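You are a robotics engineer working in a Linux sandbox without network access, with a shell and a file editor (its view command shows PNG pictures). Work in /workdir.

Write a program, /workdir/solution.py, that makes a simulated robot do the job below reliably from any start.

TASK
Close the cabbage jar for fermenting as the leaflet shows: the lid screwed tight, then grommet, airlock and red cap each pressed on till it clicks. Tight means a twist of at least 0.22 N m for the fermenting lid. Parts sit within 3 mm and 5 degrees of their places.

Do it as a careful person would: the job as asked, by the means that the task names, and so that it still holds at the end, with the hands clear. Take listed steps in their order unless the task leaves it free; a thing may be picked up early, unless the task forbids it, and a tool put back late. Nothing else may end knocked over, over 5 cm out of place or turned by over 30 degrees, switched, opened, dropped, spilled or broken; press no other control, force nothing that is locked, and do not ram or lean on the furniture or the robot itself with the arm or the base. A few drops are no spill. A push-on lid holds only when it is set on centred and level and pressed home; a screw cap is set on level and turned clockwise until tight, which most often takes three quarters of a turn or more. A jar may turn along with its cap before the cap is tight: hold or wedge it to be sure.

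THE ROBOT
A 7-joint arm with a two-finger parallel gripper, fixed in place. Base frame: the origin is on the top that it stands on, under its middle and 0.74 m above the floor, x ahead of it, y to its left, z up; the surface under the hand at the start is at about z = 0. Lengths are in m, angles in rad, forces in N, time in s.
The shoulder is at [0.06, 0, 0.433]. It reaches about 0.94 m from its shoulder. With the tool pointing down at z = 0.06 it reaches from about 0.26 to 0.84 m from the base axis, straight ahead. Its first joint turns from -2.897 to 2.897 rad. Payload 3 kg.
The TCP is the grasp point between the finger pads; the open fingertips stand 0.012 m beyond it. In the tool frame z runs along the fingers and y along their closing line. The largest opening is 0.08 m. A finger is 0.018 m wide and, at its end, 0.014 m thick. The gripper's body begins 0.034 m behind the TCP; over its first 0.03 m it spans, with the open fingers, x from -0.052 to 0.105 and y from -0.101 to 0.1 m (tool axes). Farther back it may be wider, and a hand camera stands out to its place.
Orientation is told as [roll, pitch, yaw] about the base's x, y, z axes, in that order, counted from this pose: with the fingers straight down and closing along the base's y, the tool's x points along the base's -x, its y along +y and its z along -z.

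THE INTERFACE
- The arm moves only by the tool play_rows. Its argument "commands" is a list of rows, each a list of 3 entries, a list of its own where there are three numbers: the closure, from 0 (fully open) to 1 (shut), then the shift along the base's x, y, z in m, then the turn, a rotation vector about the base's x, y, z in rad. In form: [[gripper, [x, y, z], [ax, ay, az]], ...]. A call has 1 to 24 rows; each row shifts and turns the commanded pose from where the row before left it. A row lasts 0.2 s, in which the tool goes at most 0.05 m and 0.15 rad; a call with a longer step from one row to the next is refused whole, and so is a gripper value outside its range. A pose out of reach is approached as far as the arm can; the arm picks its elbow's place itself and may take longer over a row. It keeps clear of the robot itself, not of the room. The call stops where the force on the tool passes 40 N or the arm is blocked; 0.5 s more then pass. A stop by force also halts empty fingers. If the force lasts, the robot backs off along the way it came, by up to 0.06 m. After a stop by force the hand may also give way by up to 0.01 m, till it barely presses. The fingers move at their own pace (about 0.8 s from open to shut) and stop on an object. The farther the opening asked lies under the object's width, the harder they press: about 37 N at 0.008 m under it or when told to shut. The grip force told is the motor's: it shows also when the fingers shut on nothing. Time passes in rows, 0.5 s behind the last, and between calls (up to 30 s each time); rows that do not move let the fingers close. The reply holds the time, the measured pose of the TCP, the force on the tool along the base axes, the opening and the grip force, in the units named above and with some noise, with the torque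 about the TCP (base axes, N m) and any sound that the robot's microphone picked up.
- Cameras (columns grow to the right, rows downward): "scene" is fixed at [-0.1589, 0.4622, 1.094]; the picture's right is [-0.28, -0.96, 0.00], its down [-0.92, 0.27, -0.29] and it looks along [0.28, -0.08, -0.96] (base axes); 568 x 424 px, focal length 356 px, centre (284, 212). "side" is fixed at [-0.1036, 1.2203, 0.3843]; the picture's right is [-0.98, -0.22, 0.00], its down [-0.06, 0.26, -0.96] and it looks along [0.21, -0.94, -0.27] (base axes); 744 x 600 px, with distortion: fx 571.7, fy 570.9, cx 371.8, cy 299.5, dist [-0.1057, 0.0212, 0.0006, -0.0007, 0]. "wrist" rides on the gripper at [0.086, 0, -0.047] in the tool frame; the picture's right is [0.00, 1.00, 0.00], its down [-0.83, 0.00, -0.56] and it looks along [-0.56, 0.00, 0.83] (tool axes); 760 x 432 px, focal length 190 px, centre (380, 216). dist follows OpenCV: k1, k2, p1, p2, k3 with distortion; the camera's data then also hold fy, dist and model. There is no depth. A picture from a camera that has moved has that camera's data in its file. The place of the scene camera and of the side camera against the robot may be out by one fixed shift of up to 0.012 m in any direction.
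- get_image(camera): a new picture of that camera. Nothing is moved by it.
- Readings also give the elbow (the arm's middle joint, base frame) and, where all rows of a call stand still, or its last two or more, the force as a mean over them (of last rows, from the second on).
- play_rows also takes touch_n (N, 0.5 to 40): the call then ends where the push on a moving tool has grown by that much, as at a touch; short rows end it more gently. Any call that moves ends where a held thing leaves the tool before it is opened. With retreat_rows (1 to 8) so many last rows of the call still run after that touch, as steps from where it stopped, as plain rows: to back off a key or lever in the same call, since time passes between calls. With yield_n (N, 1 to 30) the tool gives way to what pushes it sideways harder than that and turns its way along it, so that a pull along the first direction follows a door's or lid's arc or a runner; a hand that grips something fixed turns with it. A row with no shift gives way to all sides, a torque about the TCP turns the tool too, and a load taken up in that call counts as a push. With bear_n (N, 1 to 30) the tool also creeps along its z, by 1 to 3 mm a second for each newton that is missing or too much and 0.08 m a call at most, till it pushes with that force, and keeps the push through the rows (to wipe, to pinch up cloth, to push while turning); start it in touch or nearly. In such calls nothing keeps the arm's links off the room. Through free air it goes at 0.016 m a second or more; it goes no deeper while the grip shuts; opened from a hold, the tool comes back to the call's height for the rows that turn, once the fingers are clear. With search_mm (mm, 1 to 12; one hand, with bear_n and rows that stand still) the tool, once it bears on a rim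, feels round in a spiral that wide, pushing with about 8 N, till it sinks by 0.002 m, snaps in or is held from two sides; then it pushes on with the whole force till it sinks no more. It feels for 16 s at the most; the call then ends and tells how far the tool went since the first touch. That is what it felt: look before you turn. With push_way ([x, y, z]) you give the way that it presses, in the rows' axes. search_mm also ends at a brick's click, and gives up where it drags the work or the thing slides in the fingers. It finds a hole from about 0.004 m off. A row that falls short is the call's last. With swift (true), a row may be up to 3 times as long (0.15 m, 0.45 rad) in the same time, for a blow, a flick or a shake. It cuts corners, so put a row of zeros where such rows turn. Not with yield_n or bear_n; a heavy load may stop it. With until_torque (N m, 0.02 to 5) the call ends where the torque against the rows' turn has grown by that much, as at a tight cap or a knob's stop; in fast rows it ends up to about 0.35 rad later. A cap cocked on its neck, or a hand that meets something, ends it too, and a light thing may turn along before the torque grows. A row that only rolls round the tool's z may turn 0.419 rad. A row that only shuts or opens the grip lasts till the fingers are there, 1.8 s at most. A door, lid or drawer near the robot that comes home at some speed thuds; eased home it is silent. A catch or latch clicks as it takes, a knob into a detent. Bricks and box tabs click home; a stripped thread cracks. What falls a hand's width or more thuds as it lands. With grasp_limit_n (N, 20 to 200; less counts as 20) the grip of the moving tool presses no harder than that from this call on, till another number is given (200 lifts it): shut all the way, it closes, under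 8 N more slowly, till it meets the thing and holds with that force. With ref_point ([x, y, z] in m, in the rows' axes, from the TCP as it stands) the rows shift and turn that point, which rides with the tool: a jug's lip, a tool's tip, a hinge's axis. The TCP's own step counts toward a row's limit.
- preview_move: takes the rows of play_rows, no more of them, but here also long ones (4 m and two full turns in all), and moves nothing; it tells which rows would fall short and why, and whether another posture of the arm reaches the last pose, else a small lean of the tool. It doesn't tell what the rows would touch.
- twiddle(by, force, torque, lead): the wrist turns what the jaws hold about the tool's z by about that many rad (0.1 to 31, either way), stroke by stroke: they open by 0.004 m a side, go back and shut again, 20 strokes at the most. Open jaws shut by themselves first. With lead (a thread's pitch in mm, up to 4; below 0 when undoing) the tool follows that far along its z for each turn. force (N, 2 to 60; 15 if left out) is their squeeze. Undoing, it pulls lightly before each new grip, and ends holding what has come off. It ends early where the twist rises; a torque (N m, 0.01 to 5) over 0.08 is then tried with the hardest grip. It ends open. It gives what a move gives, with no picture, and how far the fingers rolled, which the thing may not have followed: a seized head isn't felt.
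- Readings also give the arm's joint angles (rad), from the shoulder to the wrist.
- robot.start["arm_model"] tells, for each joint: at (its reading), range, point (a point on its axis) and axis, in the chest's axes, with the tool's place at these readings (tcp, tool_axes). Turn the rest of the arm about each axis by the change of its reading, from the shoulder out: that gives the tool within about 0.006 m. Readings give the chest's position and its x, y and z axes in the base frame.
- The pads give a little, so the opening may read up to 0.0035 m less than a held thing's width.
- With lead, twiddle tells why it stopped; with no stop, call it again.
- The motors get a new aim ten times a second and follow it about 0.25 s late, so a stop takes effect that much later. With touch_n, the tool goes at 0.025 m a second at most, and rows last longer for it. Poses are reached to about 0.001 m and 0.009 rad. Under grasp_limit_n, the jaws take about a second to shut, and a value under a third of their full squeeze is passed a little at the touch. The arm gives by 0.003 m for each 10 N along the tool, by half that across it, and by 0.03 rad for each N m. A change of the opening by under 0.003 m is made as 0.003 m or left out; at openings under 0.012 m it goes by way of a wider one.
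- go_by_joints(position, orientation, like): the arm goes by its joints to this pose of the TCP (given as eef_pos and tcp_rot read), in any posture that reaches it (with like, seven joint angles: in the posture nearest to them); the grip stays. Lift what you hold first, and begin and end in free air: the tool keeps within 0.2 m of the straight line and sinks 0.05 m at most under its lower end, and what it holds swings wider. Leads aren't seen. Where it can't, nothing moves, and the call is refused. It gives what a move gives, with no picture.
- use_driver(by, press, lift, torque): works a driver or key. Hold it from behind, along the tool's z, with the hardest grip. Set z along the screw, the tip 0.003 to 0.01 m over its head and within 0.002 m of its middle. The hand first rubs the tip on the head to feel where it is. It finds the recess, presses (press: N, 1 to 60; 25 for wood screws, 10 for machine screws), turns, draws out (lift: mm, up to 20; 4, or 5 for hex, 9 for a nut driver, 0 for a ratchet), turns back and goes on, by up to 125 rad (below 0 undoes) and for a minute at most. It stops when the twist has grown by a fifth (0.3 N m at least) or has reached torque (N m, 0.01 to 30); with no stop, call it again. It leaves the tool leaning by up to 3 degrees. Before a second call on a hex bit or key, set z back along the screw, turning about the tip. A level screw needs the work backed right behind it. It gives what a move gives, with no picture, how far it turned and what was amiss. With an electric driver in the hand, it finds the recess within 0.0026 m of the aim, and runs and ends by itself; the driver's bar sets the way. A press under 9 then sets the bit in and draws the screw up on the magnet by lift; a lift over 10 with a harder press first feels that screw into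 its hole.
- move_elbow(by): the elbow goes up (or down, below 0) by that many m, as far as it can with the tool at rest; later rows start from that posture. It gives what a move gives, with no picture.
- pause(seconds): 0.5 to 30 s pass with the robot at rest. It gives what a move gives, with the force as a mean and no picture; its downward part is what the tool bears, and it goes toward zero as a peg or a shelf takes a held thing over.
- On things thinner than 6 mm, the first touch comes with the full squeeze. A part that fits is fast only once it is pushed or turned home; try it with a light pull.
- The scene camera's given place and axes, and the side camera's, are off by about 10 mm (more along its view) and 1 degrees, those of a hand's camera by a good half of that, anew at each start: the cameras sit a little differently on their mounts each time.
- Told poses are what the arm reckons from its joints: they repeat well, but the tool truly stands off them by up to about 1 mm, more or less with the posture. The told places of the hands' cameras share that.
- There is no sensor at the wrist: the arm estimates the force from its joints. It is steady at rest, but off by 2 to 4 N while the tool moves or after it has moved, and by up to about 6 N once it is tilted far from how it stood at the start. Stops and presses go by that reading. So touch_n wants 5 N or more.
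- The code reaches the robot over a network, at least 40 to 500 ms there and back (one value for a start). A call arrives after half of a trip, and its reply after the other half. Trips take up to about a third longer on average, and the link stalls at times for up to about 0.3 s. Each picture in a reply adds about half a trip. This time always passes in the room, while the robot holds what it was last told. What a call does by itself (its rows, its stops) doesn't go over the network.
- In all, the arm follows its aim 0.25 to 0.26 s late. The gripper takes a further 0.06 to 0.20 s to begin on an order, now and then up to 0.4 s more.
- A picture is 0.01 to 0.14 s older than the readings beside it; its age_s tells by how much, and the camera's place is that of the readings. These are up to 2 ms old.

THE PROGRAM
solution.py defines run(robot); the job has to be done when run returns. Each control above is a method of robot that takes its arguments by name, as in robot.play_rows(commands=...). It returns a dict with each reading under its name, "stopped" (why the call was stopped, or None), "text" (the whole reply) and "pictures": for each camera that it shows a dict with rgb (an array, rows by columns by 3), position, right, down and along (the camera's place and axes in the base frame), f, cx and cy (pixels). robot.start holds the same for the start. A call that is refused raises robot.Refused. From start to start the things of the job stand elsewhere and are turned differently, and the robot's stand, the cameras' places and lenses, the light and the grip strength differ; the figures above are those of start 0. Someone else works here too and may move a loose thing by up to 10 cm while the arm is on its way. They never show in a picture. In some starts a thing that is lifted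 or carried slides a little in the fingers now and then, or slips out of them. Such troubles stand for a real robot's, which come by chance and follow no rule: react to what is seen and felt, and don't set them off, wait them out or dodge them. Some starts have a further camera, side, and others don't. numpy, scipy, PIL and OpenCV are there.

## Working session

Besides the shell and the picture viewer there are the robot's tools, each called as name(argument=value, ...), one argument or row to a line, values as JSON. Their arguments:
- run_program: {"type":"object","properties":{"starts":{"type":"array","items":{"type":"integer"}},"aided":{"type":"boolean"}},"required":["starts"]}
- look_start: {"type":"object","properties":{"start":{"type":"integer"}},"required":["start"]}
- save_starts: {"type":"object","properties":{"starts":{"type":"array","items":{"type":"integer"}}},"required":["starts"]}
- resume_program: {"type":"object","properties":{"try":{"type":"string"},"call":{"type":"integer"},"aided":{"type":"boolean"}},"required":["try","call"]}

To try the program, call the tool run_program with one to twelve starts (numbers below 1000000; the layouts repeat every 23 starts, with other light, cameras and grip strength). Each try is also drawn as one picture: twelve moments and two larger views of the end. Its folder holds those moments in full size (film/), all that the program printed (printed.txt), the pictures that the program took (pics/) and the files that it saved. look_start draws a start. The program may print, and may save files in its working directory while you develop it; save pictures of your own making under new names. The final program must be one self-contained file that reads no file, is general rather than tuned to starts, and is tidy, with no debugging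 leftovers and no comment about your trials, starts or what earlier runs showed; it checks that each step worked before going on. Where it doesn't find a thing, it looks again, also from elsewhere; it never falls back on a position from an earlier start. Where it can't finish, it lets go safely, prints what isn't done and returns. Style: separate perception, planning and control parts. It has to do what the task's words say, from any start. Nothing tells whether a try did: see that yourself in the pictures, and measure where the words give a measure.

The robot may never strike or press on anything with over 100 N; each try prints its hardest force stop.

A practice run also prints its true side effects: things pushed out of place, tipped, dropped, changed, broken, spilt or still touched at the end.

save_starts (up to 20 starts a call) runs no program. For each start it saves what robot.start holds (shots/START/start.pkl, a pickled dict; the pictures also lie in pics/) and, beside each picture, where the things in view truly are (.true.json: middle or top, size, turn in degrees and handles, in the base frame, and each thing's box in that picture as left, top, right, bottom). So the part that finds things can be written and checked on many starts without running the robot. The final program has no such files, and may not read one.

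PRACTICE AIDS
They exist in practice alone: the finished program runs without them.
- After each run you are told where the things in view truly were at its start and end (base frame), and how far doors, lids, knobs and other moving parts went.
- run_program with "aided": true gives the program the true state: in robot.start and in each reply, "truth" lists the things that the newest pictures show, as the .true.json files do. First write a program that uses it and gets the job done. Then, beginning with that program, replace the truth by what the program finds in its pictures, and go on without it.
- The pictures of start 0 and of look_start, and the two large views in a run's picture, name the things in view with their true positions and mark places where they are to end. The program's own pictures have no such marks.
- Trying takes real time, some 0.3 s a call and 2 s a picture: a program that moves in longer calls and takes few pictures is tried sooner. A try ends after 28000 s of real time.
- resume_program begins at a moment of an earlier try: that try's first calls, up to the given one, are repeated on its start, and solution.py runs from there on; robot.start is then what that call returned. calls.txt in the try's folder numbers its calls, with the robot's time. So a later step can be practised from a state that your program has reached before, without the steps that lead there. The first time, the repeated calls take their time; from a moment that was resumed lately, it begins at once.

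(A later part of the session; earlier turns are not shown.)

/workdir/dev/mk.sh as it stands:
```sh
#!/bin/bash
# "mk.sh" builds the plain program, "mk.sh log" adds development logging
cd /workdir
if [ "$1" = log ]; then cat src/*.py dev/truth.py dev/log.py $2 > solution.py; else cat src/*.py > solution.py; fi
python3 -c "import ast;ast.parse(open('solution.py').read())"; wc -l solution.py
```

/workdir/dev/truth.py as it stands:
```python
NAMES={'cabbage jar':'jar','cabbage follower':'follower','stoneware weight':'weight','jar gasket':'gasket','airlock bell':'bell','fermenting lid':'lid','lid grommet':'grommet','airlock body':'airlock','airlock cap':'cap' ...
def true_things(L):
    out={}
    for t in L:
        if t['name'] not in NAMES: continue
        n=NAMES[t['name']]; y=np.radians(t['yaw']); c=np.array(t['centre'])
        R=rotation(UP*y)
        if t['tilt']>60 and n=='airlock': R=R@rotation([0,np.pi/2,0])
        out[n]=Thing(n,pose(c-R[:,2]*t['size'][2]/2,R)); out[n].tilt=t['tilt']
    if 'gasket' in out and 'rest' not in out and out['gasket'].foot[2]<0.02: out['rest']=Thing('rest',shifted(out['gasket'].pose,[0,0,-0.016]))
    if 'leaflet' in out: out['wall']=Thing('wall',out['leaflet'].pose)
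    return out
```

```bash
cd /workdir && ls && cat /tmp/probe_cap.py && tail -30 solution.py
```

```text
dev
pics
runs
shots
solution.py
src
start0
def run(robot):
    arm=Arm(robot); arm.closure=1.0
    def show(tag):
        o=robot.get_image(camera='wrist'); T={NAMES.get(t['name']):t for t in o.get('truth',[])}
        print(tag,arm.reply['eef_pos'],np.round(arm.force,1),{k:(T[k]['centre'],T[k]['tilt']) for k in ('cap','airlock','grommet') if k in T},o.get('heard'))
    arm.hold(3); show('start'); z=arm.tool.copy()
    way=0.0008*(-UP-0.15*unit(arm.tool[:3,3]*(1,1,0))); idle=arm.force
    for i in range(14):
        load=arm.force-idle
        arm.play([(way+0.0001*load*(1,1,0),np.zeros(3))]+[arm.STILL]*2); show('push %d'%i)
        if arm.force[2]-idle[2]>16: break
    arm.lift(0.03); arm.open_to(0.08); arm.hold(3); show('end')
    print(' '*1900+'.')
def run(robot):
    try: _run(robot)
    finally: print('pics',_n[0],'calls',_n[1]); print(' '*1900+'.')
_ba=bell_aside
def bell_aside(v,top):
    a=_ba(v,top); b,l=_T.get('bell'),_T.get('airlock')
    _log('  pic',_n[0],'bell aside',np.round(a[:2]*1000,1),*(('true',np.round((np.array(b['centre'])-l['centre'])[:2]*1000),'tilt',b['tilt']) if b and l else ()))
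    return a
_lr=Job.lower_over_rim
def _lower(self,name):
    _lr(self,name); _log('   gap at let go',np.round(pose_gap(self.aim(name,HANDLING[name].let_go),self.arm.tool)[0]*1000,1))
Job.lower_over_rim=_lower
_wd=Job.withdraw
def _withdraw(self):
    _wd(self); self.arm.picture()
    if 'jar' in _T: _log('FINAL',' '.join('%s %.1f/%d'%(k,np.hypot(*(np.array(_T[k]['centre'])-_T['jar']['centre'])[:2])*1000,_T[k]['tilt']) for k in ORDER if k in _T))
Job.withdraw=_withdraw
def run(robot):
    arm=Arm(robot); arm.closure=1.0
    def show(tag):
        o=robot.get_image(camera='wrist'); T={NAMES.get(t['name']):t for t in o.get('truth',[])}
        print(tag,arm.reply['eef_pos'],np.round(arm.force,1),{k:(T[k]['centre'],T[k]['tilt']) for k in ('cap','airlock','grommet') if k in T},o.get('heard'))
    arm.hold(3); show('start'); z=arm.tool.copy()
    way=0.0008*(-UP-0.15*unit(arm.tool[:3,3]*(1,1,0))); idle=arm.force
    for i in range(14):
        load=arm.force-idle
        arm.play([(way+0.0001*load*(1,1,0),np.zeros(3))]+[arm.STILL]*2); show('push %d'%i)
        if arm.force[2]-idle[2]>16: break
    arm.lift(0.03); arm.open_to(0.08); arm.hold(3); show('end')
    print(' '*1900+'.')
```

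resume_program(
  try="096_start261",
  call=461,
  aided=true,
)

```text
start 261: the program ran to its end; ended at 799 s after 24 calls; force stops 0; side effects: none; picture: runs/098_start261/film.png
truly, at the start (base frame, m): cabbage jar middle [0.312, 0.211, 0.075], turned -96.0 degrees; cabbage follower middle [0.111, 0.304, 0.023], turned -75.0 degrees; stoneware weight middle [0.266, 0.59, 0.014], turned -105.0 degrees; jar gasket middle [0.424, 0.464, 0.018], turned -84.0 degrees; airlock bell middle [0.281, -0.156, 0.018], turned 53.0 degrees; fermenting lid middle [0.377, 0.035, 0.019], turned -95.0 degrees; lid grommet middle [0.22, -0.211, 0.009], turned -138.0 degrees; airlock body middle [0.452, 0.205, 0.018], turned -119.0 degrees; airlock cap middle [0.434, -0.127, 0.006], turned -17.0 degrees; sauerkraut leaflet middle [0.65, -0.129, 0.133], turned -96.0 degrees; airlock block middle [0.26, -0.01, 0.012], turned -90.0 degrees
truly, at the end (base frame, m): cabbage jar middle [0.312, 0.211, 0.075], turned -103.0 degrees; cabbage follower middle [0.311, 0.212, 0.115], turned -122.0 degrees; stoneware weight middle [0.311, 0.211, 0.111], turned -142.0 degrees; jar gasket middle [0.312, 0.211, 0.132], turned -29.0 degrees; airlock bell middle [0.313, 0.211, 0.208], turned 133.0 degrees; fermenting lid middle [0.312, 0.211, 0.153], turned 117.0 degrees; lid grommet middle [0.312, 0.211, 0.171], turned -48.0 degrees; airlock body middle [0.312, 0.211, 0.201], turned 24.0 degrees; airlock cap middle [0.312, 0.211, 0.239], turned 43.0 degrees; airlock block middle [0.26, -0.01, 0.012], turned -90.0 degrees; gasket rest middle [0.423, 0.463, 0.008], turned -84.0 degrees
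11, 0.238], 0), 'airlock': ([0.312, 0.211, 0.201], 0), 'grommet': ([0.312, 0.211, 0.171], 0)} None
push 7 [0.3119, 0.2106, 0.2564] [ 0.3 -1.7 15. ] {'cap': ([0.312, 0.211, 0.238], 0), 'airlock': ([0.312, 0.211, 0.201], 0), 'grommet': ([0.312, 0.211, 0.171], 0)} None
push 8 [0.3117, 0.2108, 0.2563] [ 1.9 -3.1 17.9] {'cap': ([0.312, 0.211, 0.238], 0), 'airlock': ([0.312, 0.211, 0.201], 0), 'grommet': ([0.312, 0.211, 0.171], 0)} None
end [0.31, 0.2092, 0.2796] [ 1.4 -0.5 -2. ] {'cap': ([0.312, 0.211, 0.239], 0), 'airlock': ([0.312, 0.211, 0.201], 0), 'grommet': ([0.312, 0.211, 0.171], 0)} None
                                                                                                                                                                                                                                                                                                                                                                                                                                                                                                                                                                                                                                                                                                                                                                                                                                                                                                                                                                                                                                                                                                                                                                                                                                                                                                                                                                                                                                                                                                                                                                                                                                                                                                                                                                                                                                                                          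                                                                                                  .
```

```bash
cd /workdir && cut -c1-220 runs/098_start261/printed.txt | head -30; grep -n "def press_home" -A75 src/e_job.py; grep -n "def press" -A60 src/d_arm.py
```

```text
start [0.3115, 0.2105, 0.2567] [ 1.3 -0.6  0.7] {'cap': ([0.312, 0.211, 0.239], 0), 'airlock': ([0.312, 0.211, 0.201], 0), 'grommet': ([0.312, 0.211, 0.171], 0)} None
push 0 [0.3116, 0.2106, 0.2566] [ 1.  -0.8  2.7] {'cap': ([0.312, 0.211, 0.238], 0), 'airlock': ([0.312, 0.211, 0.201], 0), 'grommet': ([0.312, 0.211, 0.171], 0)} None
push 1 [0.3117, 0.2107, 0.2566] [ 0.  -1.2  5.4] {'cap': ([0.312, 0.211, 0.238], 0), 'airlock': ([0.312, 0.211, 0.201], 0), 'grommet': ([0.312, 0.211, 0.171], 0)} None
push 2 [0.3115, 0.2105, 0.2565] [ 1.3 -0.2  7.4] {'cap': ([0.312, 0.211, 0.238], 0), 'airlock': ([0.312, 0.211, 0.201], 0), 'grommet': ([0.312, 0.211, 0.171], 0)} None
push 3 [0.3115, 0.2104, 0.2565] [ 1.4 -0.2  7.4] {'cap': ([0.312, 0.211, 0.238], 0), 'airlock': ([0.312, 0.211, 0.201], 0), 'grommet': ([0.312, 0.211, 0.171], 0)} None
push 4 [0.3116, 0.2105, 0.2565] [ 0.7 -1.6 10.3] {'cap': ([0.312, 0.211, 0.238], 0), 'airlock': ([0.312, 0.211, 0.201], 0), 'grommet': ([0.312, 0.211, 0.171], 0)} None
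push 5 [0.3118, 0.2106, 0.2564] [ 0.4 -1.3 12.3] {'cap': ([0.312, 0.211, 0.238], 0), 'airlock': ([0.312, 0.211, 0.201], 0), 'grommet': ([0.312, 0.211, 0.171], 0)} None
push 6 [0.3118, 0.2106, 0.2564] [ 0.6 -1.3 12.1] {'cap': ([0.312, 0.211, 0.238], 0), 'airlock': ([0.312, 0.211, 0.201], 0), 'grommet': ([0.312, 0.211, 0.171], 0)} None
push 7 [0.3119, 0.2106, 0.2564] [ 0.3 -1.7 15. ] {'cap': ([0.312, 0.211, 0.238], 0), 'airlock': ([0.312, 0.211, 0.201], 0), 'grommet': ([0.312, 0.211, 0.171], 0)} None
push 8 [0.3117, 0.2108, 0.2563] [ 1.9 -3.1 17.9] {'cap': ([0.312, 0.211, 0.238], 0), 'airlock': ([0.312, 0.211, 0.201], 0), 'grommet': ([0.312, 0.211, 0.171], 0)} None
end [0.31, 0.2092, 0.2796] [ 1.4 -0.5 -2. ] {'cap': ([0.312, 0.211, 0.239], 0), 'airlock': ([0.312, 0.211, 0.201], 0), 'grommet': ([0.312, 0.211, 0.171], 0)} None
                                                                                                                                                                                                                            
382:    def press_home(self, name):
383-        """Presses on the topmost push fit until each one so far has clicked in and none has come out again."""
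384-        fits = [part for part in stacked_before(name) + [name] if part in PRESSED]
385-        for attempt in range(4):
386-            if self.arm.catches >= len(fits):
387-                return
388-            if self.is_loose_under(name):
389-                raise Setback("a catch under it has come out")
390-            top = self.things[fits[-1]]
391-            if attempt:
392-                self.reseat(top)
393-            move = self.place.go(plan_over(self.planner, top, length_of(top.name), PRESSED[top.name]))
394-            self.arm.settle(shifted(move.tool, UP * 0.012))
395-            touched = self.arm.feel_down(shifted(move.tool, -UP * 0.004))
396-            if self.arm.tool[2, 3] > move.tool[2, 3] + 0.006:
397-                raise Setback("it stands too high")
398-            if touched and self.arm.catches < len(fits) and not self.is_loose_under(name):
399-                self.arm.press(30)
400-            self.arm.lift(0.03)
401-        if self.arm.catches < len(fits):
402-            raise Setback("it did not click")
403-
404-    def reseat(self, thing):
405-        """Lifts a part a little and sets it back, so that a catch that has come out can take again."""
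406-        handling = HANDLING[thing.name]
407-        move = self.place.go(plan_over(self.planner, thing, handling.tips + 0.002, handling.width + NARROW_SPARE))
408-        if self.arm.line(move.tool, step=0.003, touch_n=7):
409-            raise Setback("the hand met something on its way down")
410-        self.arm.grip(handling.width, handling.squeeze)
411-        self.arm.line(shifted(self.arm.tool, UP * 0.005), step=0.001)
412-        self.arm.feel_down(shifted(move.tool, UP * 0.001))
413-        self.let_go(move.rise)
414-
415-    def centre_bell(self):
416-        """Draws a bell that has landed to one side back to the middle with a fingertip, which also levels it."""
417-        opening, bell_top = 0.03, UP * length_of("bell")
418-        for tolerance in (0.0016, 0.0018, 0.002, 0.0023, 0.0026):
419-            self.place.go(plan_view_down(self.planner, self.things["bell"].foot + bell_top,
420-                                         self.place.camera.mount[:3, 3], opening))
421-            view = self.place.look()
422-            if not self.confirm_stack([view], "cap", 0.2 * self.rigour):
423-                raise self.unseen("the jar is not where it was")
424-            top = self.things["bell"].foot + bell_top
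425-            aside = bell_aside(view, top)
426-            if np.linalg.norm(aside) < tolerance:
427-                return
428-            move = self.place.go(plan_fingertip(self.planner, top + aside / 2, opening))
429-            if self.arm.feel_down(shifted(move.tool, -UP * 0.003)) and self.arm.is_at(move.tool, 0.005, 0.1):
430-                self.arm.line(shifted(self.arm.tool, -UP * 0.0008))
431-                self.arm.line(shifted(self.arm.tool, -aside), step=0.0005)
432-            self.arm.lift(move.rise)
433-        print("bell: it may still hang a little to one side")
434-
435-    def is_loose_under(self, name):
436-        """Whether the last part is due while a catch under it is out; once that part is on, no other one takes."""
437-        return name == ORDER[-1] and self.arm.catches < len(PRESSED) - 1
438-
439-    def mend_under(self, name):
440-        """Clears a part away from the jar, and presses home what has come loose there."""
441-        part = self.things.get(name)
442-        if part and distance_aside(part, self.things["jar"]) < radius_of("jar"):
443-            self.take(name, plan_grips(self.planner, part, fetched=True)[0])
444-        if self.place.held:
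445-            self.set_down()
446-            self.find_again(name, self.things[name].middle)
447-        self.make_fast(stacked_before(name)[-1])
448-
449-    # --- after a setback ---
450-
451-    def recover(self, name):
452-        """Draws the hand back and finds the jar and the part anew; a part that troubles twice is taken anew."""
453-        self.draw_back()
454-        self.patience -= 1
455-        if self.place.held and self.patience < 0:
456-            self.set_down()
457-        near = self.things[name].middle if name in self.things else self.arm.tool[:3, 3]
137:    def press(self, most):
138-        """Presses down in small steps until something clicks or the push is at its most, and eases off.
139-
140-        The arm tends outward under a push, so each step leads inward a little and yields to any side load.
141-        """
142-        way = 0.0008 * (-UP - 0.15 * unit(self.tool[:3, 3] * (1, 1, 0)))
143-        self.hold(3)
144-        idle, catches, gone = self.force, self.catches, np.zeros(3)
145-        for _ in range(24):
146-            load = self.force - idle
147-            if self.catches != catches or load[2] > most:
148-                break
149-            step = way + 0.0001 * load * (1, 1, 0)
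150-            if self.play([(step, np.zeros(3))] + [self.STILL] * 2):
151-                return
152-            gone += step
153-        for _ in range(2):
154-            self.play([(-gone / 6, np.zeros(3))] * 3)
155-
156-    def twist(self, angle, torque=0.36):
157-        """Turns a screw cap clockwise, or back, stroke by stroke; tells whether the twist rose to the torque."""
158-        stopped = self._order(self.robot.twiddle, by=angle, force=15, torque=torque, lead=float(np.copysign(4, angle)))
159-        self.closure = 1 - self.opening / self.FULL_OPENING
160-        if self.reply["finger_force"] > 1.5:
161-            self.open_to(self.opening + SPARE)
162-        return "rose to the torque" in (stopped or "")
163-
164-
```

```bash
cd /workdir && dev/mk.sh && cmp solution.py dev/final_c.py && echo same && python3 /tmp/lint.py; wc -l solution.py; ls runs | tail -15; grep -n "truth\|open(\|pickle\|start[0-9]\|TODO\|debug" solution.py
```

```text
2125 solution.py
same
once: []
unused in evidence ['total', 'weight']
no docstring: ['thing_distance', 'run', '__init__', '__init__', '__init__']
blank runs [] tight defs [')\nclass Thing', '=\n\nclass Camera', 's\nclass Match', '=\n\nclass Kinematics', ')\nclass Move', ')\nclass Handling', ')\nclass Hold', '=\n\nclass Setback', '=\n\nclass Workplace']
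2125 solution.py
096_start270
096_start271
097_start272
097_start273
097_start274
097_start275
097_start276
097_start277
097_start278
097_start279
097_start280
097_start281
097_start282
097_start283
098_start261
```

```bash
cd /workdir && cat src/e_job.py
```

```text
# =============================================================================
# The job
# =============================================================================

class Workplace:
    """The arm, its camera and what they have found on the table."""

    def __init__(self, robot):
        self.arm = Arm(robot)
        self.camera = Camera(robot.start["pictures"]["wrist"], self.arm.tool)
        self.things = {}
        self.planner = Planner(Kinematics(robot.start), self.things)
        self.known_table = []
        self.held = None

    @property
    def load(self):
        """The held part where it is now."""
        return Thing(self.held.name, self.arm.tool @ self.held.pose)

    def hold(self, thing):
        """Books a part as held where it is now."""
        self.held = Thing(thing.name, inverse(self.arm.tool) @ thing.pose)

    def present_hold(self):
        return Hold(inverse(self.held.pose), self.arm.opening)

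    def release(self):
        """Books the held part as resting where it is now."""
        if self.held:
            self.things[self.held.name], self.held = self.load, None

    def go(self, moves):
        """Travels to the entry of the best move that the arm agrees to, and returns that move."""
        for variant, index in enumerate((0, 1, 3, 7, 15, 31) if moves else ()):
            move = moves[index % len(moves)]
            if self.held is None:
                self.arm.open_to(move.opening)
            path = self.planner.route(self.arm.joints, move.entry_joints, self.arm.opening, self.held, variant % 3)
            if path and all(self._follow(posture) for posture in path):
                self.arm.settle(move.entry, within=0.001)
                return move
        raise Setback("the arm finds no way there")

    def _follow(self, posture):
        """Goes straight to a posture in hops of about a radian; one that is refused is made longer or shorter."""
        start, done = self.arm.joints, 0
        hops = np.ceil(np.abs(posture - start).max() - 0.003)
        while done < hops:
            for done in np.minimum(done + np.array([1, 1.35, 0.5, 1.7]), hops):
                joints = start + (posture - start) * done / hops
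                if self.arm.swing(joints, self.planner.arm.forward(joints)[0]):
                    break
            else:
                return False
        return True

    def look(self):
        return View(self.camera, self.arm.picture(), self.arm.opening)

    def look_from(self, stations):
        """A view from each station that the arm gets to."""
        views = []
        for moves in stations:
            with suppress(Setback):
                self.go(moves)
                views.append(self.look())
        if not views:
            raise Setback("the arm gets to no place to look from")
        return views

    def look_at(self, point, height, yaws):
        return self.look_from(plan_close_views(self.planner, point, height, yaws, 0.08))

    def around(self, *names):
        """What may hide the named things from the camera."""
        things = list(self.things.values()) + ([self.load] if self.held else [])
        return [thing for thing in things if thing.name not in names + ("wall",)]

    def survey(self):
        """Finds everything on the table, looking from further places until nothing is missing."""
        views = self.look_from(plan_panorama(self.planner, bearing_of(self.arm.tool[:3, 3]), 0.08))
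        self.things.update(sketch_table(views))
        feet = [thing.foot for thing in self.things.values() if thing.name in TUBES]
        bearing = bearing_of(np.mean(feet, axis=0)) if feet else 0.0
        for aside in (0, -0.6, 0.6):
            views += self.look_from(plan_overview(self.planner, bearing + aside, 0.08))
            if calibrate(views):
                found = read_table(views)
                self.things.clear()
                self.things.update(found)
                if found.keys() >= LOOKS.keys():
                    break
        if "jar" not in self.things or self.things["jar"].doubt:
            raise Setback("the jar is not found")
        self.known_table = [thing.foot for thing in self.things.values() if thing.name != "wall"]


class Job:
    """Puts the parts on the jar one by one, and retries a step that went wrong."""

    ATTEMPTS = 8

    def __init__(self, robot):
        self.place = Workplace(robot)
        self.arm, self.things, self.planner = self.place.arm, self.place.things, self.place.planner
        self.done = []
        self.pick = None    # the move with which the held part was taken
        self.rested = None  # the held part as it rested then
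        self.taken = None   # the held part as it sat in the hand at first
        self.patience = 0   # how many more setbacks its hold is worth
        self.rigour = 1.0   # how much of the usual agreement a picture must show
        self.pad_offsets = [0.0]  # where along the closing line hard parts were seen to be centred

    def assemble(self, name):
        """Brings one part to its place and makes it fast."""
        self.rigour = 1.0
        for attempt in range(self.ATTEMPTS):
            try:
                if attempt:
                    self.recover(name)
                if self.is_loose_under(name):
                    self.mend_under(name)
                if not self.is_in_place(name):
                    self.fetch(name)
                    self.set_on_jar(name)
                    self.inspect(name)
                self.make_fast(name)
                self.done.append(name)
                return
            except Setback as setback:
                print(f"{name}: {setback}")
        raise Setback(f"the {name} did not get to its place")

    def is_in_place(self, name):
        """Whether a part was last seen level and centred on the jar, and low enough."""
        thing = self.things.get(name)
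        return bool(thing) and is_down(thing) and distance_aside(thing, place_on_jar(self.things, name, 0)) < 0.006

    def unseen(self, complaint):
        """A setback by sight; dull pictures may be all that is wrong, so the next ones have to show less."""
        self.rigour *= 0.6
        return Setback(complaint)

    # --- taking a part ---

    def fetch(self, name):
        """Gets a part into the hand in a hold that suits the jar, by way of a free spot if need be."""
        fetched = False
        for _ in range(4):
            if self.place.held:
                return
            if name not in self.things:
                raise Setback("it is not in sight")
            grips, direct = plan_grips(self.planner, self.things[name], fetched)
            if not grips and stands_upright(self.things[name]):
                self.drag_nearer(name)
                continue
            self.patience = 1 if direct else 0
            self.take(name, grips)
            if self.place.held and not direct:
                self.set_down()
                self.find_again(name, self.things[name].middle)
                fetched = True
        if not self.place.held:
            raise Setback("no hold on it suits the jar")

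    def drag_nearer(self, name):
        """Draws a part that the fingers cannot get round over the table with their tips."""
        moves, way = plan_drag(self.planner, self.things[name])
        move = self.place.go(moves)
        if self.arm.feel_down(shifted(move.tool, -UP * 0.004)):
            self.arm.play([(0.004 * way, np.zeros(3))] * 15, bear_n=10, push_way=[0, 0, -1])
        self.arm.line(shifted(self.arm.tool, UP * 0.04 + 0.01 * way), step=0.005)
        self.find_again(name, self.things[name].middle + 0.05 * way)

    def take(self, name, grips):
        """Grips a part and lifts it, unless it is seen from close by to lie the other way round."""
        self.pick = move = self.place.go(grips)
        planned, seen = self.things[name], self.confirm_rest(name)
        if planned.axis @ seen.axis < 0:
            return
        self.reach_for(seen.pose @ inverse(planned.pose) @ move.tool @ pose([0, -np.median(self.pad_offsets), 0]))
        self.arm.grip(move.hold.width, HANDLING[name].squeeze)
        self.place.hold(squared_up(self.things.pop(name), self.arm.tool))
        self.rested, self.taken = self.place.load, self.place.held
        self.check_grip()
        if name in ("follower", "weight", "lid"):
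            self.pad_offsets.append(self.place.held.foot[1])
        for goal in plan_lift(self.planner, self.arm.tool, self.arm.opening, self.place.held):
            if self.arm.line(goal, step=0.005):
                raise Setback("it does not come up")

    def reach_for(self, goal):
        """Brings the open fingers to a grip; if they touch just short of it, they stay a little higher."""
        self.planner.bumps.append(goal)
        self.arm.settle(shifted(goal, self.pick.way_out), within=0.001)
        if not self.arm.line(goal, step=0.004, touch_n=8):
            self.arm.settle(goal)
        elif self.arm.is_at(goal, 0.0045, 0.1):
            self.arm.lift(0.003)
        else:
            raise Setback("the hand met something on its way down")
        self.planner.bumps.pop()

    def confirm_rest(self, name):
        """Measures anew where a part rests, which must be about where it was seen last."""
        view, rivals, others = self.place.look(), rivals_of(self.things[name]), self.place.around(name)
        if is_measurable(view, rivals[0], others):
            thing, confirmed = best_fit([view], rivals, freedom_at_rest(rivals[0]), others, 0.005)
            if confirmed < 0.3 * self.rigour or min(distance_aside(thing, rival) for rival in rivals) > 0.008:
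                raise self.unseen("it is not where it was")
            self.things[name] = thing
        return self.things[name]

    def check_grip(self):
        """Feels whether the fingers have shut on the part, and measures how they have shifted it where it rests."""
        view, load, others = self.view_load()
        if is_measurable(view, load, others) and not hides_its_distance(self.arm.tool, load):
            seen, confirmed = best_fit([view], [load], freedom_at_rest(load) / 3, others, 0.006)
            if confirmed > 0.3:
                self.rested = seen
                self.place.hold(seen)

    def check_hold(self):
        """Measures how the carried part sits between the fingers; returns the view."""
        view, load, others = self.view_load()
        if is_measurable(view, load, others):
            tool = self.arm.tool
            seen, confirmed = best_fit([view], [load], freedom_in_hand(tool, load), others, 0.006)
            if confirmed < 0.5:
                starts = [load, replace(load, pose=tool @ self.taken.pose)] + rivals_in_hand(tool, load)
                seen, confirmed = best_fit([view], starts, freedom_in_hand(tool, load), others, 0.006)
            if confirmed < 0.25 * self.rigour:
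                raise self.unseen("it is not seen between the fingers")
            self.place.hold(seen)
        return view

    def view_load(self):
        """A view of the held part, that part as it should look, and what may hide it."""
        view, load = self.place.look(), self.place.load
        if not self.arm.grips(HANDLING[load.name].width):
            raise Setback("it is not in the hand")
        return view, as_gripped(load, self.arm.tool, self.arm.opening), self.place.around(load.name)

    def set_down(self):
        """Sets the held part down as it rested before: on a free spot, or else where it came from."""
        hold = self.place.present_hold()
        move = self.place.go(plan_set_down(self.planner, self.rested, hold, self.place.known_table) or [self.pick])
        with suppress(Setback):
            self.check_hold()
        slid = move.tool @ (inverse(hold.tool) - self.place.held.pose)
        self.arm.feel_down(shifted(move.tool, UP * (slid[2, 3] - 0.002)))
        self.let_go(move.rise)

    def let_go(self, rise):
        self.place.release()
        self.arm.open_to(self.arm.opening + NARROW_SPARE)
        self.arm.lift(rise)

    # --- putting it on the jar ---

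    def set_on_jar(self, name):
        """Carries the held part over its place, aims it by sight, lowers it and lets go."""
        for _ in range(3):
            move = self.place.go(plan_settings(self.planner, name, {self.place.present_hold(): 0.0}))
            self.sight(name)
            if tilt_of(self.place.load.pose) < 0.07:
                break
        self.arm.settle(self.aim(name, HANDLING[name].let_go + move.rise), within=0.001)
        if self.arm.line(self.aim(name, hover_height(name)), step=0.003, touch_n=7):
            raise Setback("it met something above the jar")
        self.sight(name)
        if HANDLING[name].fall:
            self.lower_over_rim(name)
        else:
            self.lower_to_rest(name)
        self.let_go(move.rise)

    def lower_to_rest(self, name):
        """Lowers the held part by touch; if it meets a rim, a light push and then a search guide it in."""
        level = HANDLING[name].rest
        self.arm.settle(self.aim(name, hover_height(name)))
        if not self.arm.feel_down(self.aim(name, level - 0.006)):
            raise Setback("it found nothing to rest on")
        for search in ({}, {"search_mm": 4}):
            if self.place.load.foot[2] > level + 0.004:
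                self.arm.hold(5, bear_n=7, push_way=[0, 0, -1], **search)
        if self.place.load.foot[2] > level + 0.004:
            raise Setback("it caught on an edge")

    def lower_over_rim(self, name):
        """Lowers the held part to where it is let go; if it meets a rim, it tries again a little to one side."""
        level = HANDLING[name].let_go
        for aside in [np.zeros(3), *circle(0.0015, 0, 6)]:
            self.arm.settle(shifted(self.aim(name, hover_height(name)), aside))
            touched = self.arm.feel_down(shifted(self.aim(name, level), aside))
            if not touched or self.place.load.foot[2] < level + 0.002:
                return
            self.arm.lift(0.005)
        raise Setback("it caught on an edge")

    def sight(self, name):
        """Measures the held part and the jar under it in one picture."""
        if not self.confirm_stack([self.check_hold()], name, 0.2 * self.rigour):
            raise self.unseen("the jar is not where it was")

    def confirm_stack(self, views, name, least):
        """Measures anew where the jar stands, by the topmost things on it that fit tightly; tells if it is there."""
        stack = stacked_before(name)
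        marks = ["airlock"] if "airlock" in stack else [mark for mark in ("lid", "grommet") if mark in stack] or ["jar"]
        fitted, confirmed = fit(views, [self.things[mark] for mark in marks], SLIDING / 4,
                                self.place.around(*marks), 0.003, jointly=True)
        shift = fitted[0].foot - self.things[marks[0]].foot
        if np.fmax.reduce(confirmed) < least or np.linalg.norm(shift) > 0.006:
            return False
        self.shift_stack(name, shift)
        return True

    def shift_stack(self, name, shift):
        """Books the jar and all that is on it before the named part as shifted over the table."""
        for below in stacked_before(name):
            self.things[below] = Thing(below, shifted(self.things[below].pose, shift * (1, 1, 0)))

    def aim(self, name, height):
        """The tool pose, next to the present one, that has the held part upright over its place."""
        load = self.place.load
        levelled = turn_onto(load.axis, UP) if tilt_of(load.pose) > 0.025 else np.eye(3)
        target = pose(place_on_jar(self.things, name, height).foot, levelled @ load.pose[:3, :3])
        return target @ inverse(self.place.held.pose)

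    def inspect(self, name):
        """Checks that a part that was let go has come to rest in its place."""
        self.find_on_jar(self.look_at_jar(name), name)
        if not self.is_in_place(name):
            raise Setback("it does not sit right")

    def look_at_jar(self, name):
        height = max(HANDLING[name].rest + length_of(name), 0.15) + 0.06
        return self.place.look_at(self.things["jar"].foot, height, (-60, 60))

    def find_on_jar(self, views, name):
        """Finds a part about its place on the jar; a lid that is down hides the jar, and so tells where that is."""
        self.things.pop(name, None)
        thing = find_near(views, place_on_jar(self.things, name, HANDLING[name].rest), self.place.around(name))
        if thing:
            self.things[name] = right_way_round(views, thing) if name in HOLLOW and not is_down(thing) else thing
            if name == "lid" and is_down(thing):
                self.shift_stack(name, thing.foot - self.things["jar"].foot)

    # --- making it fast ---

    def make_fast(self, name):
        """Screws, presses or nudges a part that rests on the jar into its final place."""
        if name == "lid":
            self.screw_lid()
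        self.things[name] = place_on_jar(self.things, name, SEAT[name])
        self.press_home(name)
        if name == "bell":
            self.centre_bell()

    def screw_lid(self):
        """Turns the lid until the twist rises, tries it once more, and feels whether it has gone all the way down."""
        handling = HANDLING["lid"]
        move = self.place.go(plan_over(self.planner, self.things["lid"], handling.tips, handling.width + SPARE))
        rises = 0
        for turns in range(6):
            if not self.arm.feel_down(shifted(self.arm.tool, UP * (move.tool[2, 3] - 0.014 - self.arm.tool[2, 3]))):
                raise Setback("the fingers do not find it")
            foot = self.arm.tool[2, 3] - FINGERTIP - TUBES["lid"][0][3]
            self.arm.lift(0.003)
            if rises == 2 or turns == 5:
                break
            rises += self.arm.twist(np.pi if rises else 2 * np.pi)
        if not rises:
            raise Setback("it does not get tight")
        if foot > SEAT["lid"] + 0.004:
            self.arm.twist(-2 * np.pi)
            raise Setback("it has stopped too high")
        self.arm.lift(0.03)

    def press_home(self, name):
        """Presses on the topmost push fit until each one so far has clicked in and none has come out again."""
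        fits = [part for part in stacked_before(name) + [name] if part in PRESSED]
        for attempt in range(4):
            if self.arm.catches >= len(fits):
                return
            if self.is_loose_under(name):
                raise Setback("a catch under it has come out")
            top = self.things[fits[-1]]
            if attempt:
                self.reseat(top)
            move = self.place.go(plan_over(self.planner, top, length_of(top.name), PRESSED[top.name]))
            self.arm.settle(shifted(move.tool, UP * 0.012))
            touched = self.arm.feel_down(shifted(move.tool, -UP * 0.004))
            if self.arm.tool[2, 3] > move.tool[2, 3] + 0.006:
                raise Setback("it stands too high")
            if touched and self.arm.catches < len(fits) and not self.is_loose_under(name):
                self.arm.press(30)
            self.arm.lift(0.03)
        if self.arm.catches < len(fits):
            raise Setback("it did not click")

    def reseat(self, thing):
        """Lifts a part a little and sets it back, so that a catch that has come out can take again."""
        handling = HANDLING[thing.name]
        move = self.place.go(plan_over(self.planner, thing, handling.tips + 0.002, handling.width + NARROW_SPARE))
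        if self.arm.line(move.tool, step=0.003, touch_n=7):
            raise Setback("the hand met something on its way down")
        self.arm.grip(handling.width, handling.squeeze)
        self.arm.line(shifted(self.arm.tool, UP * 0.005), step=0.001)
        self.arm.feel_down(shifted(move.tool, UP * 0.001))
        self.let_go(move.rise)

    def centre_bell(self):
        """Draws a bell that has landed to one side back to the middle with a fingertip, which also levels it."""
        opening, bell_top = 0.03, UP * length_of("bell")
        for tolerance in (0.0016, 0.0018, 0.002, 0.0023, 0.0026):
            self.place.go(plan_view_down(self.planner, self.things["bell"].foot + bell_top,
                                         self.place.camera.mount[:3, 3], opening))
            view = self.place.look()
            if not self.confirm_stack([view], "cap", 0.2 * self.rigour):
                raise self.unseen("the jar is not where it was")
            top = self.things["bell"].foot + bell_top
            aside = bell_aside(view, top)
            if np.linalg.norm(aside) < tolerance:
                return
            move = self.place.go(plan_fingertip(self.planner, top + aside / 2, opening))
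            if self.arm.feel_down(shifted(move.tool, -UP * 0.003)) and self.arm.is_at(move.tool, 0.005, 0.1):
                self.arm.line(shifted(self.arm.tool, -UP * 0.0008))
                self.arm.line(shifted(self.arm.tool, -aside), step=0.0005)
            self.arm.lift(move.rise)
        print("bell: it may still hang a little to one side")

    def is_loose_under(self, name):
        """Whether the last part is due while a catch under it is out; once that part is on, no other one takes."""
        return name == ORDER[-1] and self.arm.catches < len(PRESSED) - 1

    def mend_under(self, name):
        """Clears a part away from the jar, and presses home what has come loose there."""
        part = self.things.get(name)
        if part and distance_aside(part, self.things["jar"]) < radius_of("jar"):
            self.take(name, plan_grips(self.planner, part, fetched=True)[0])
        if self.place.held:
            self.set_down()
            self.find_again(name, self.things[name].middle)
        self.make_fast(stacked_before(name)[-1])

    # --- after a setback ---

    def recover(self, name):
        """Draws the hand back and finds the jar and the part anew; a part that troubles twice is taken anew."""
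        self.draw_back()
        self.patience -= 1
        if self.place.held and self.patience < 0:
            self.set_down()
        near = self.things[name].middle if name in self.things else self.arm.tool[:3, 3]
        at_jar = np.linalg.norm((near - self.things["jar"].foot)[:2]) < 0.09
        views = self.look_at_jar(name)
        if not self.confirm_stack(views, name, 0.3) and not self.find_jar_again(name, views):
            self.rigour = 1.0
        if not self.place.held:
            self.things.pop(name, None)
            if at_jar:
                self.find_on_jar(views, name)
            if name not in self.things:
                self.find_again(name, near)

    def draw_back(self):
        """Frees an empty hand, or keeps hold of a part, and rises."""
        if self.place.held and not self.arm.grips(HANDLING[self.place.held.name].width):
            self.place.release()
        if not self.place.held:
            self.arm.open_to(self.arm.opening + NARROW_SPARE)
        self.arm.lift(np.clip(0.36 - self.arm.tool[2, 3], 0, 0.05))

    def find_jar_again(self, name, views):
        """Looks for a moved jar by the plainest thing on it, if need be from higher up; tells if it is found."""
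        stack = stacked_before(name) + [name] * (self.place.held is None)
        foot, others = self.things["jar"].foot, self.place.around(*stack)
        for yaws in ((), (-100, -30, 30, 100)):
            views = self.place.look_at(foot, 0.36, yaws) if yaws else views
            for mark in [mark for mark in ("lid", "gasket", "weight", "jar") if mark in stack]:
                stance = [pose(UP * SEAT.get(mark, 0))], SLIDING_AND_SINKING
                found = find(views, mark, Grid(foot, 0.2, 0.003), others, [stance])
                if found:
                    self.shift_stack(name, found.foot - foot)
                    return True
        return False

    def find_again(self, name, near):
        """Looks for a part from above and then from close by, first around a point and then wherever it may be."""
        self.things.pop(name, None)
        for spot in self.likely_spots(name, near):
            with suppress(Setback):
                views = self.place.look_at(spot, max(spot[2] + 0.1, 0.22), (-80, 0, 80))
                rough = find_fallen(views, name, Grid(spot, 0.17, 0.002), self.things.values())
                if rough:
                    self.things[name] = rough
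                    self.look_closer(rough)
            if name in self.things:
                return

    def look_closer(self, rough):
        """Measures a part from close by, and finds out which way round a cap or bell is."""
        name = rough.name
        stations = plan_close_views(self.planner, rough.middle, rough.middle[2] + radius_of(name) + 0.05,
                                    (-80, 0, 80), 0.08)
        if name in HOLLOW and abs(rough.axis[2]) < 0.7:
            stations.append(plan_end_view(self.planner, rough, 0.08))
        views = self.place.look_from(stations)
        grid = Grid(rough.middle, length_of(name) + radius_of(name) + 0.02, 0.001)
        thing = find_fallen(views, name, grid, self.things.values()) or rough
        self.things[name] = right_way_round(views, thing) if name in HOLLOW else thing

    def likely_spots(self, name, near):
        yield near
        views = self.place.look_from(plan_panorama(self.planner, bearing_of(near), 0.08))
        for thing, _ in locate(views, name, stances_of(name)[-1 if name == "gasket" else 0][0], WHOLE_TABLE,
                               self.place.around(), 3):
            yield thing.middle

    def withdraw(self):
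        """Leaves the hand empty and clear of everything."""
        with suppress(Setback):
            self.draw_back()
            if self.place.held:
                self.set_down()
        with suppress(Setback):
            if self.place.held:
                self.arm.feel_down(shifted(self.arm.tool, -UP * self.arm.tool[2, 3]))
                self.let_go(PICK_RISE)
            self.place.go(plan_view(self.planner, bearing_of(self.arm.tool[:3, 3]), 0.4, 0.38, 0, 0, 0.08))


def run(robot):
    job = Job(robot)
    try:
        job.place.survey()
        for name in ORDER:
            job.assemble(name)
        print("The jar is closed.")
    except Exception as trouble:  # whatever went wrong, the hand has to end empty and clear
        print(f"Stopped: {trouble}. Not done: {', '.join(name for name in ORDER if name not in job.done)}.")
    job.withdraw()
```

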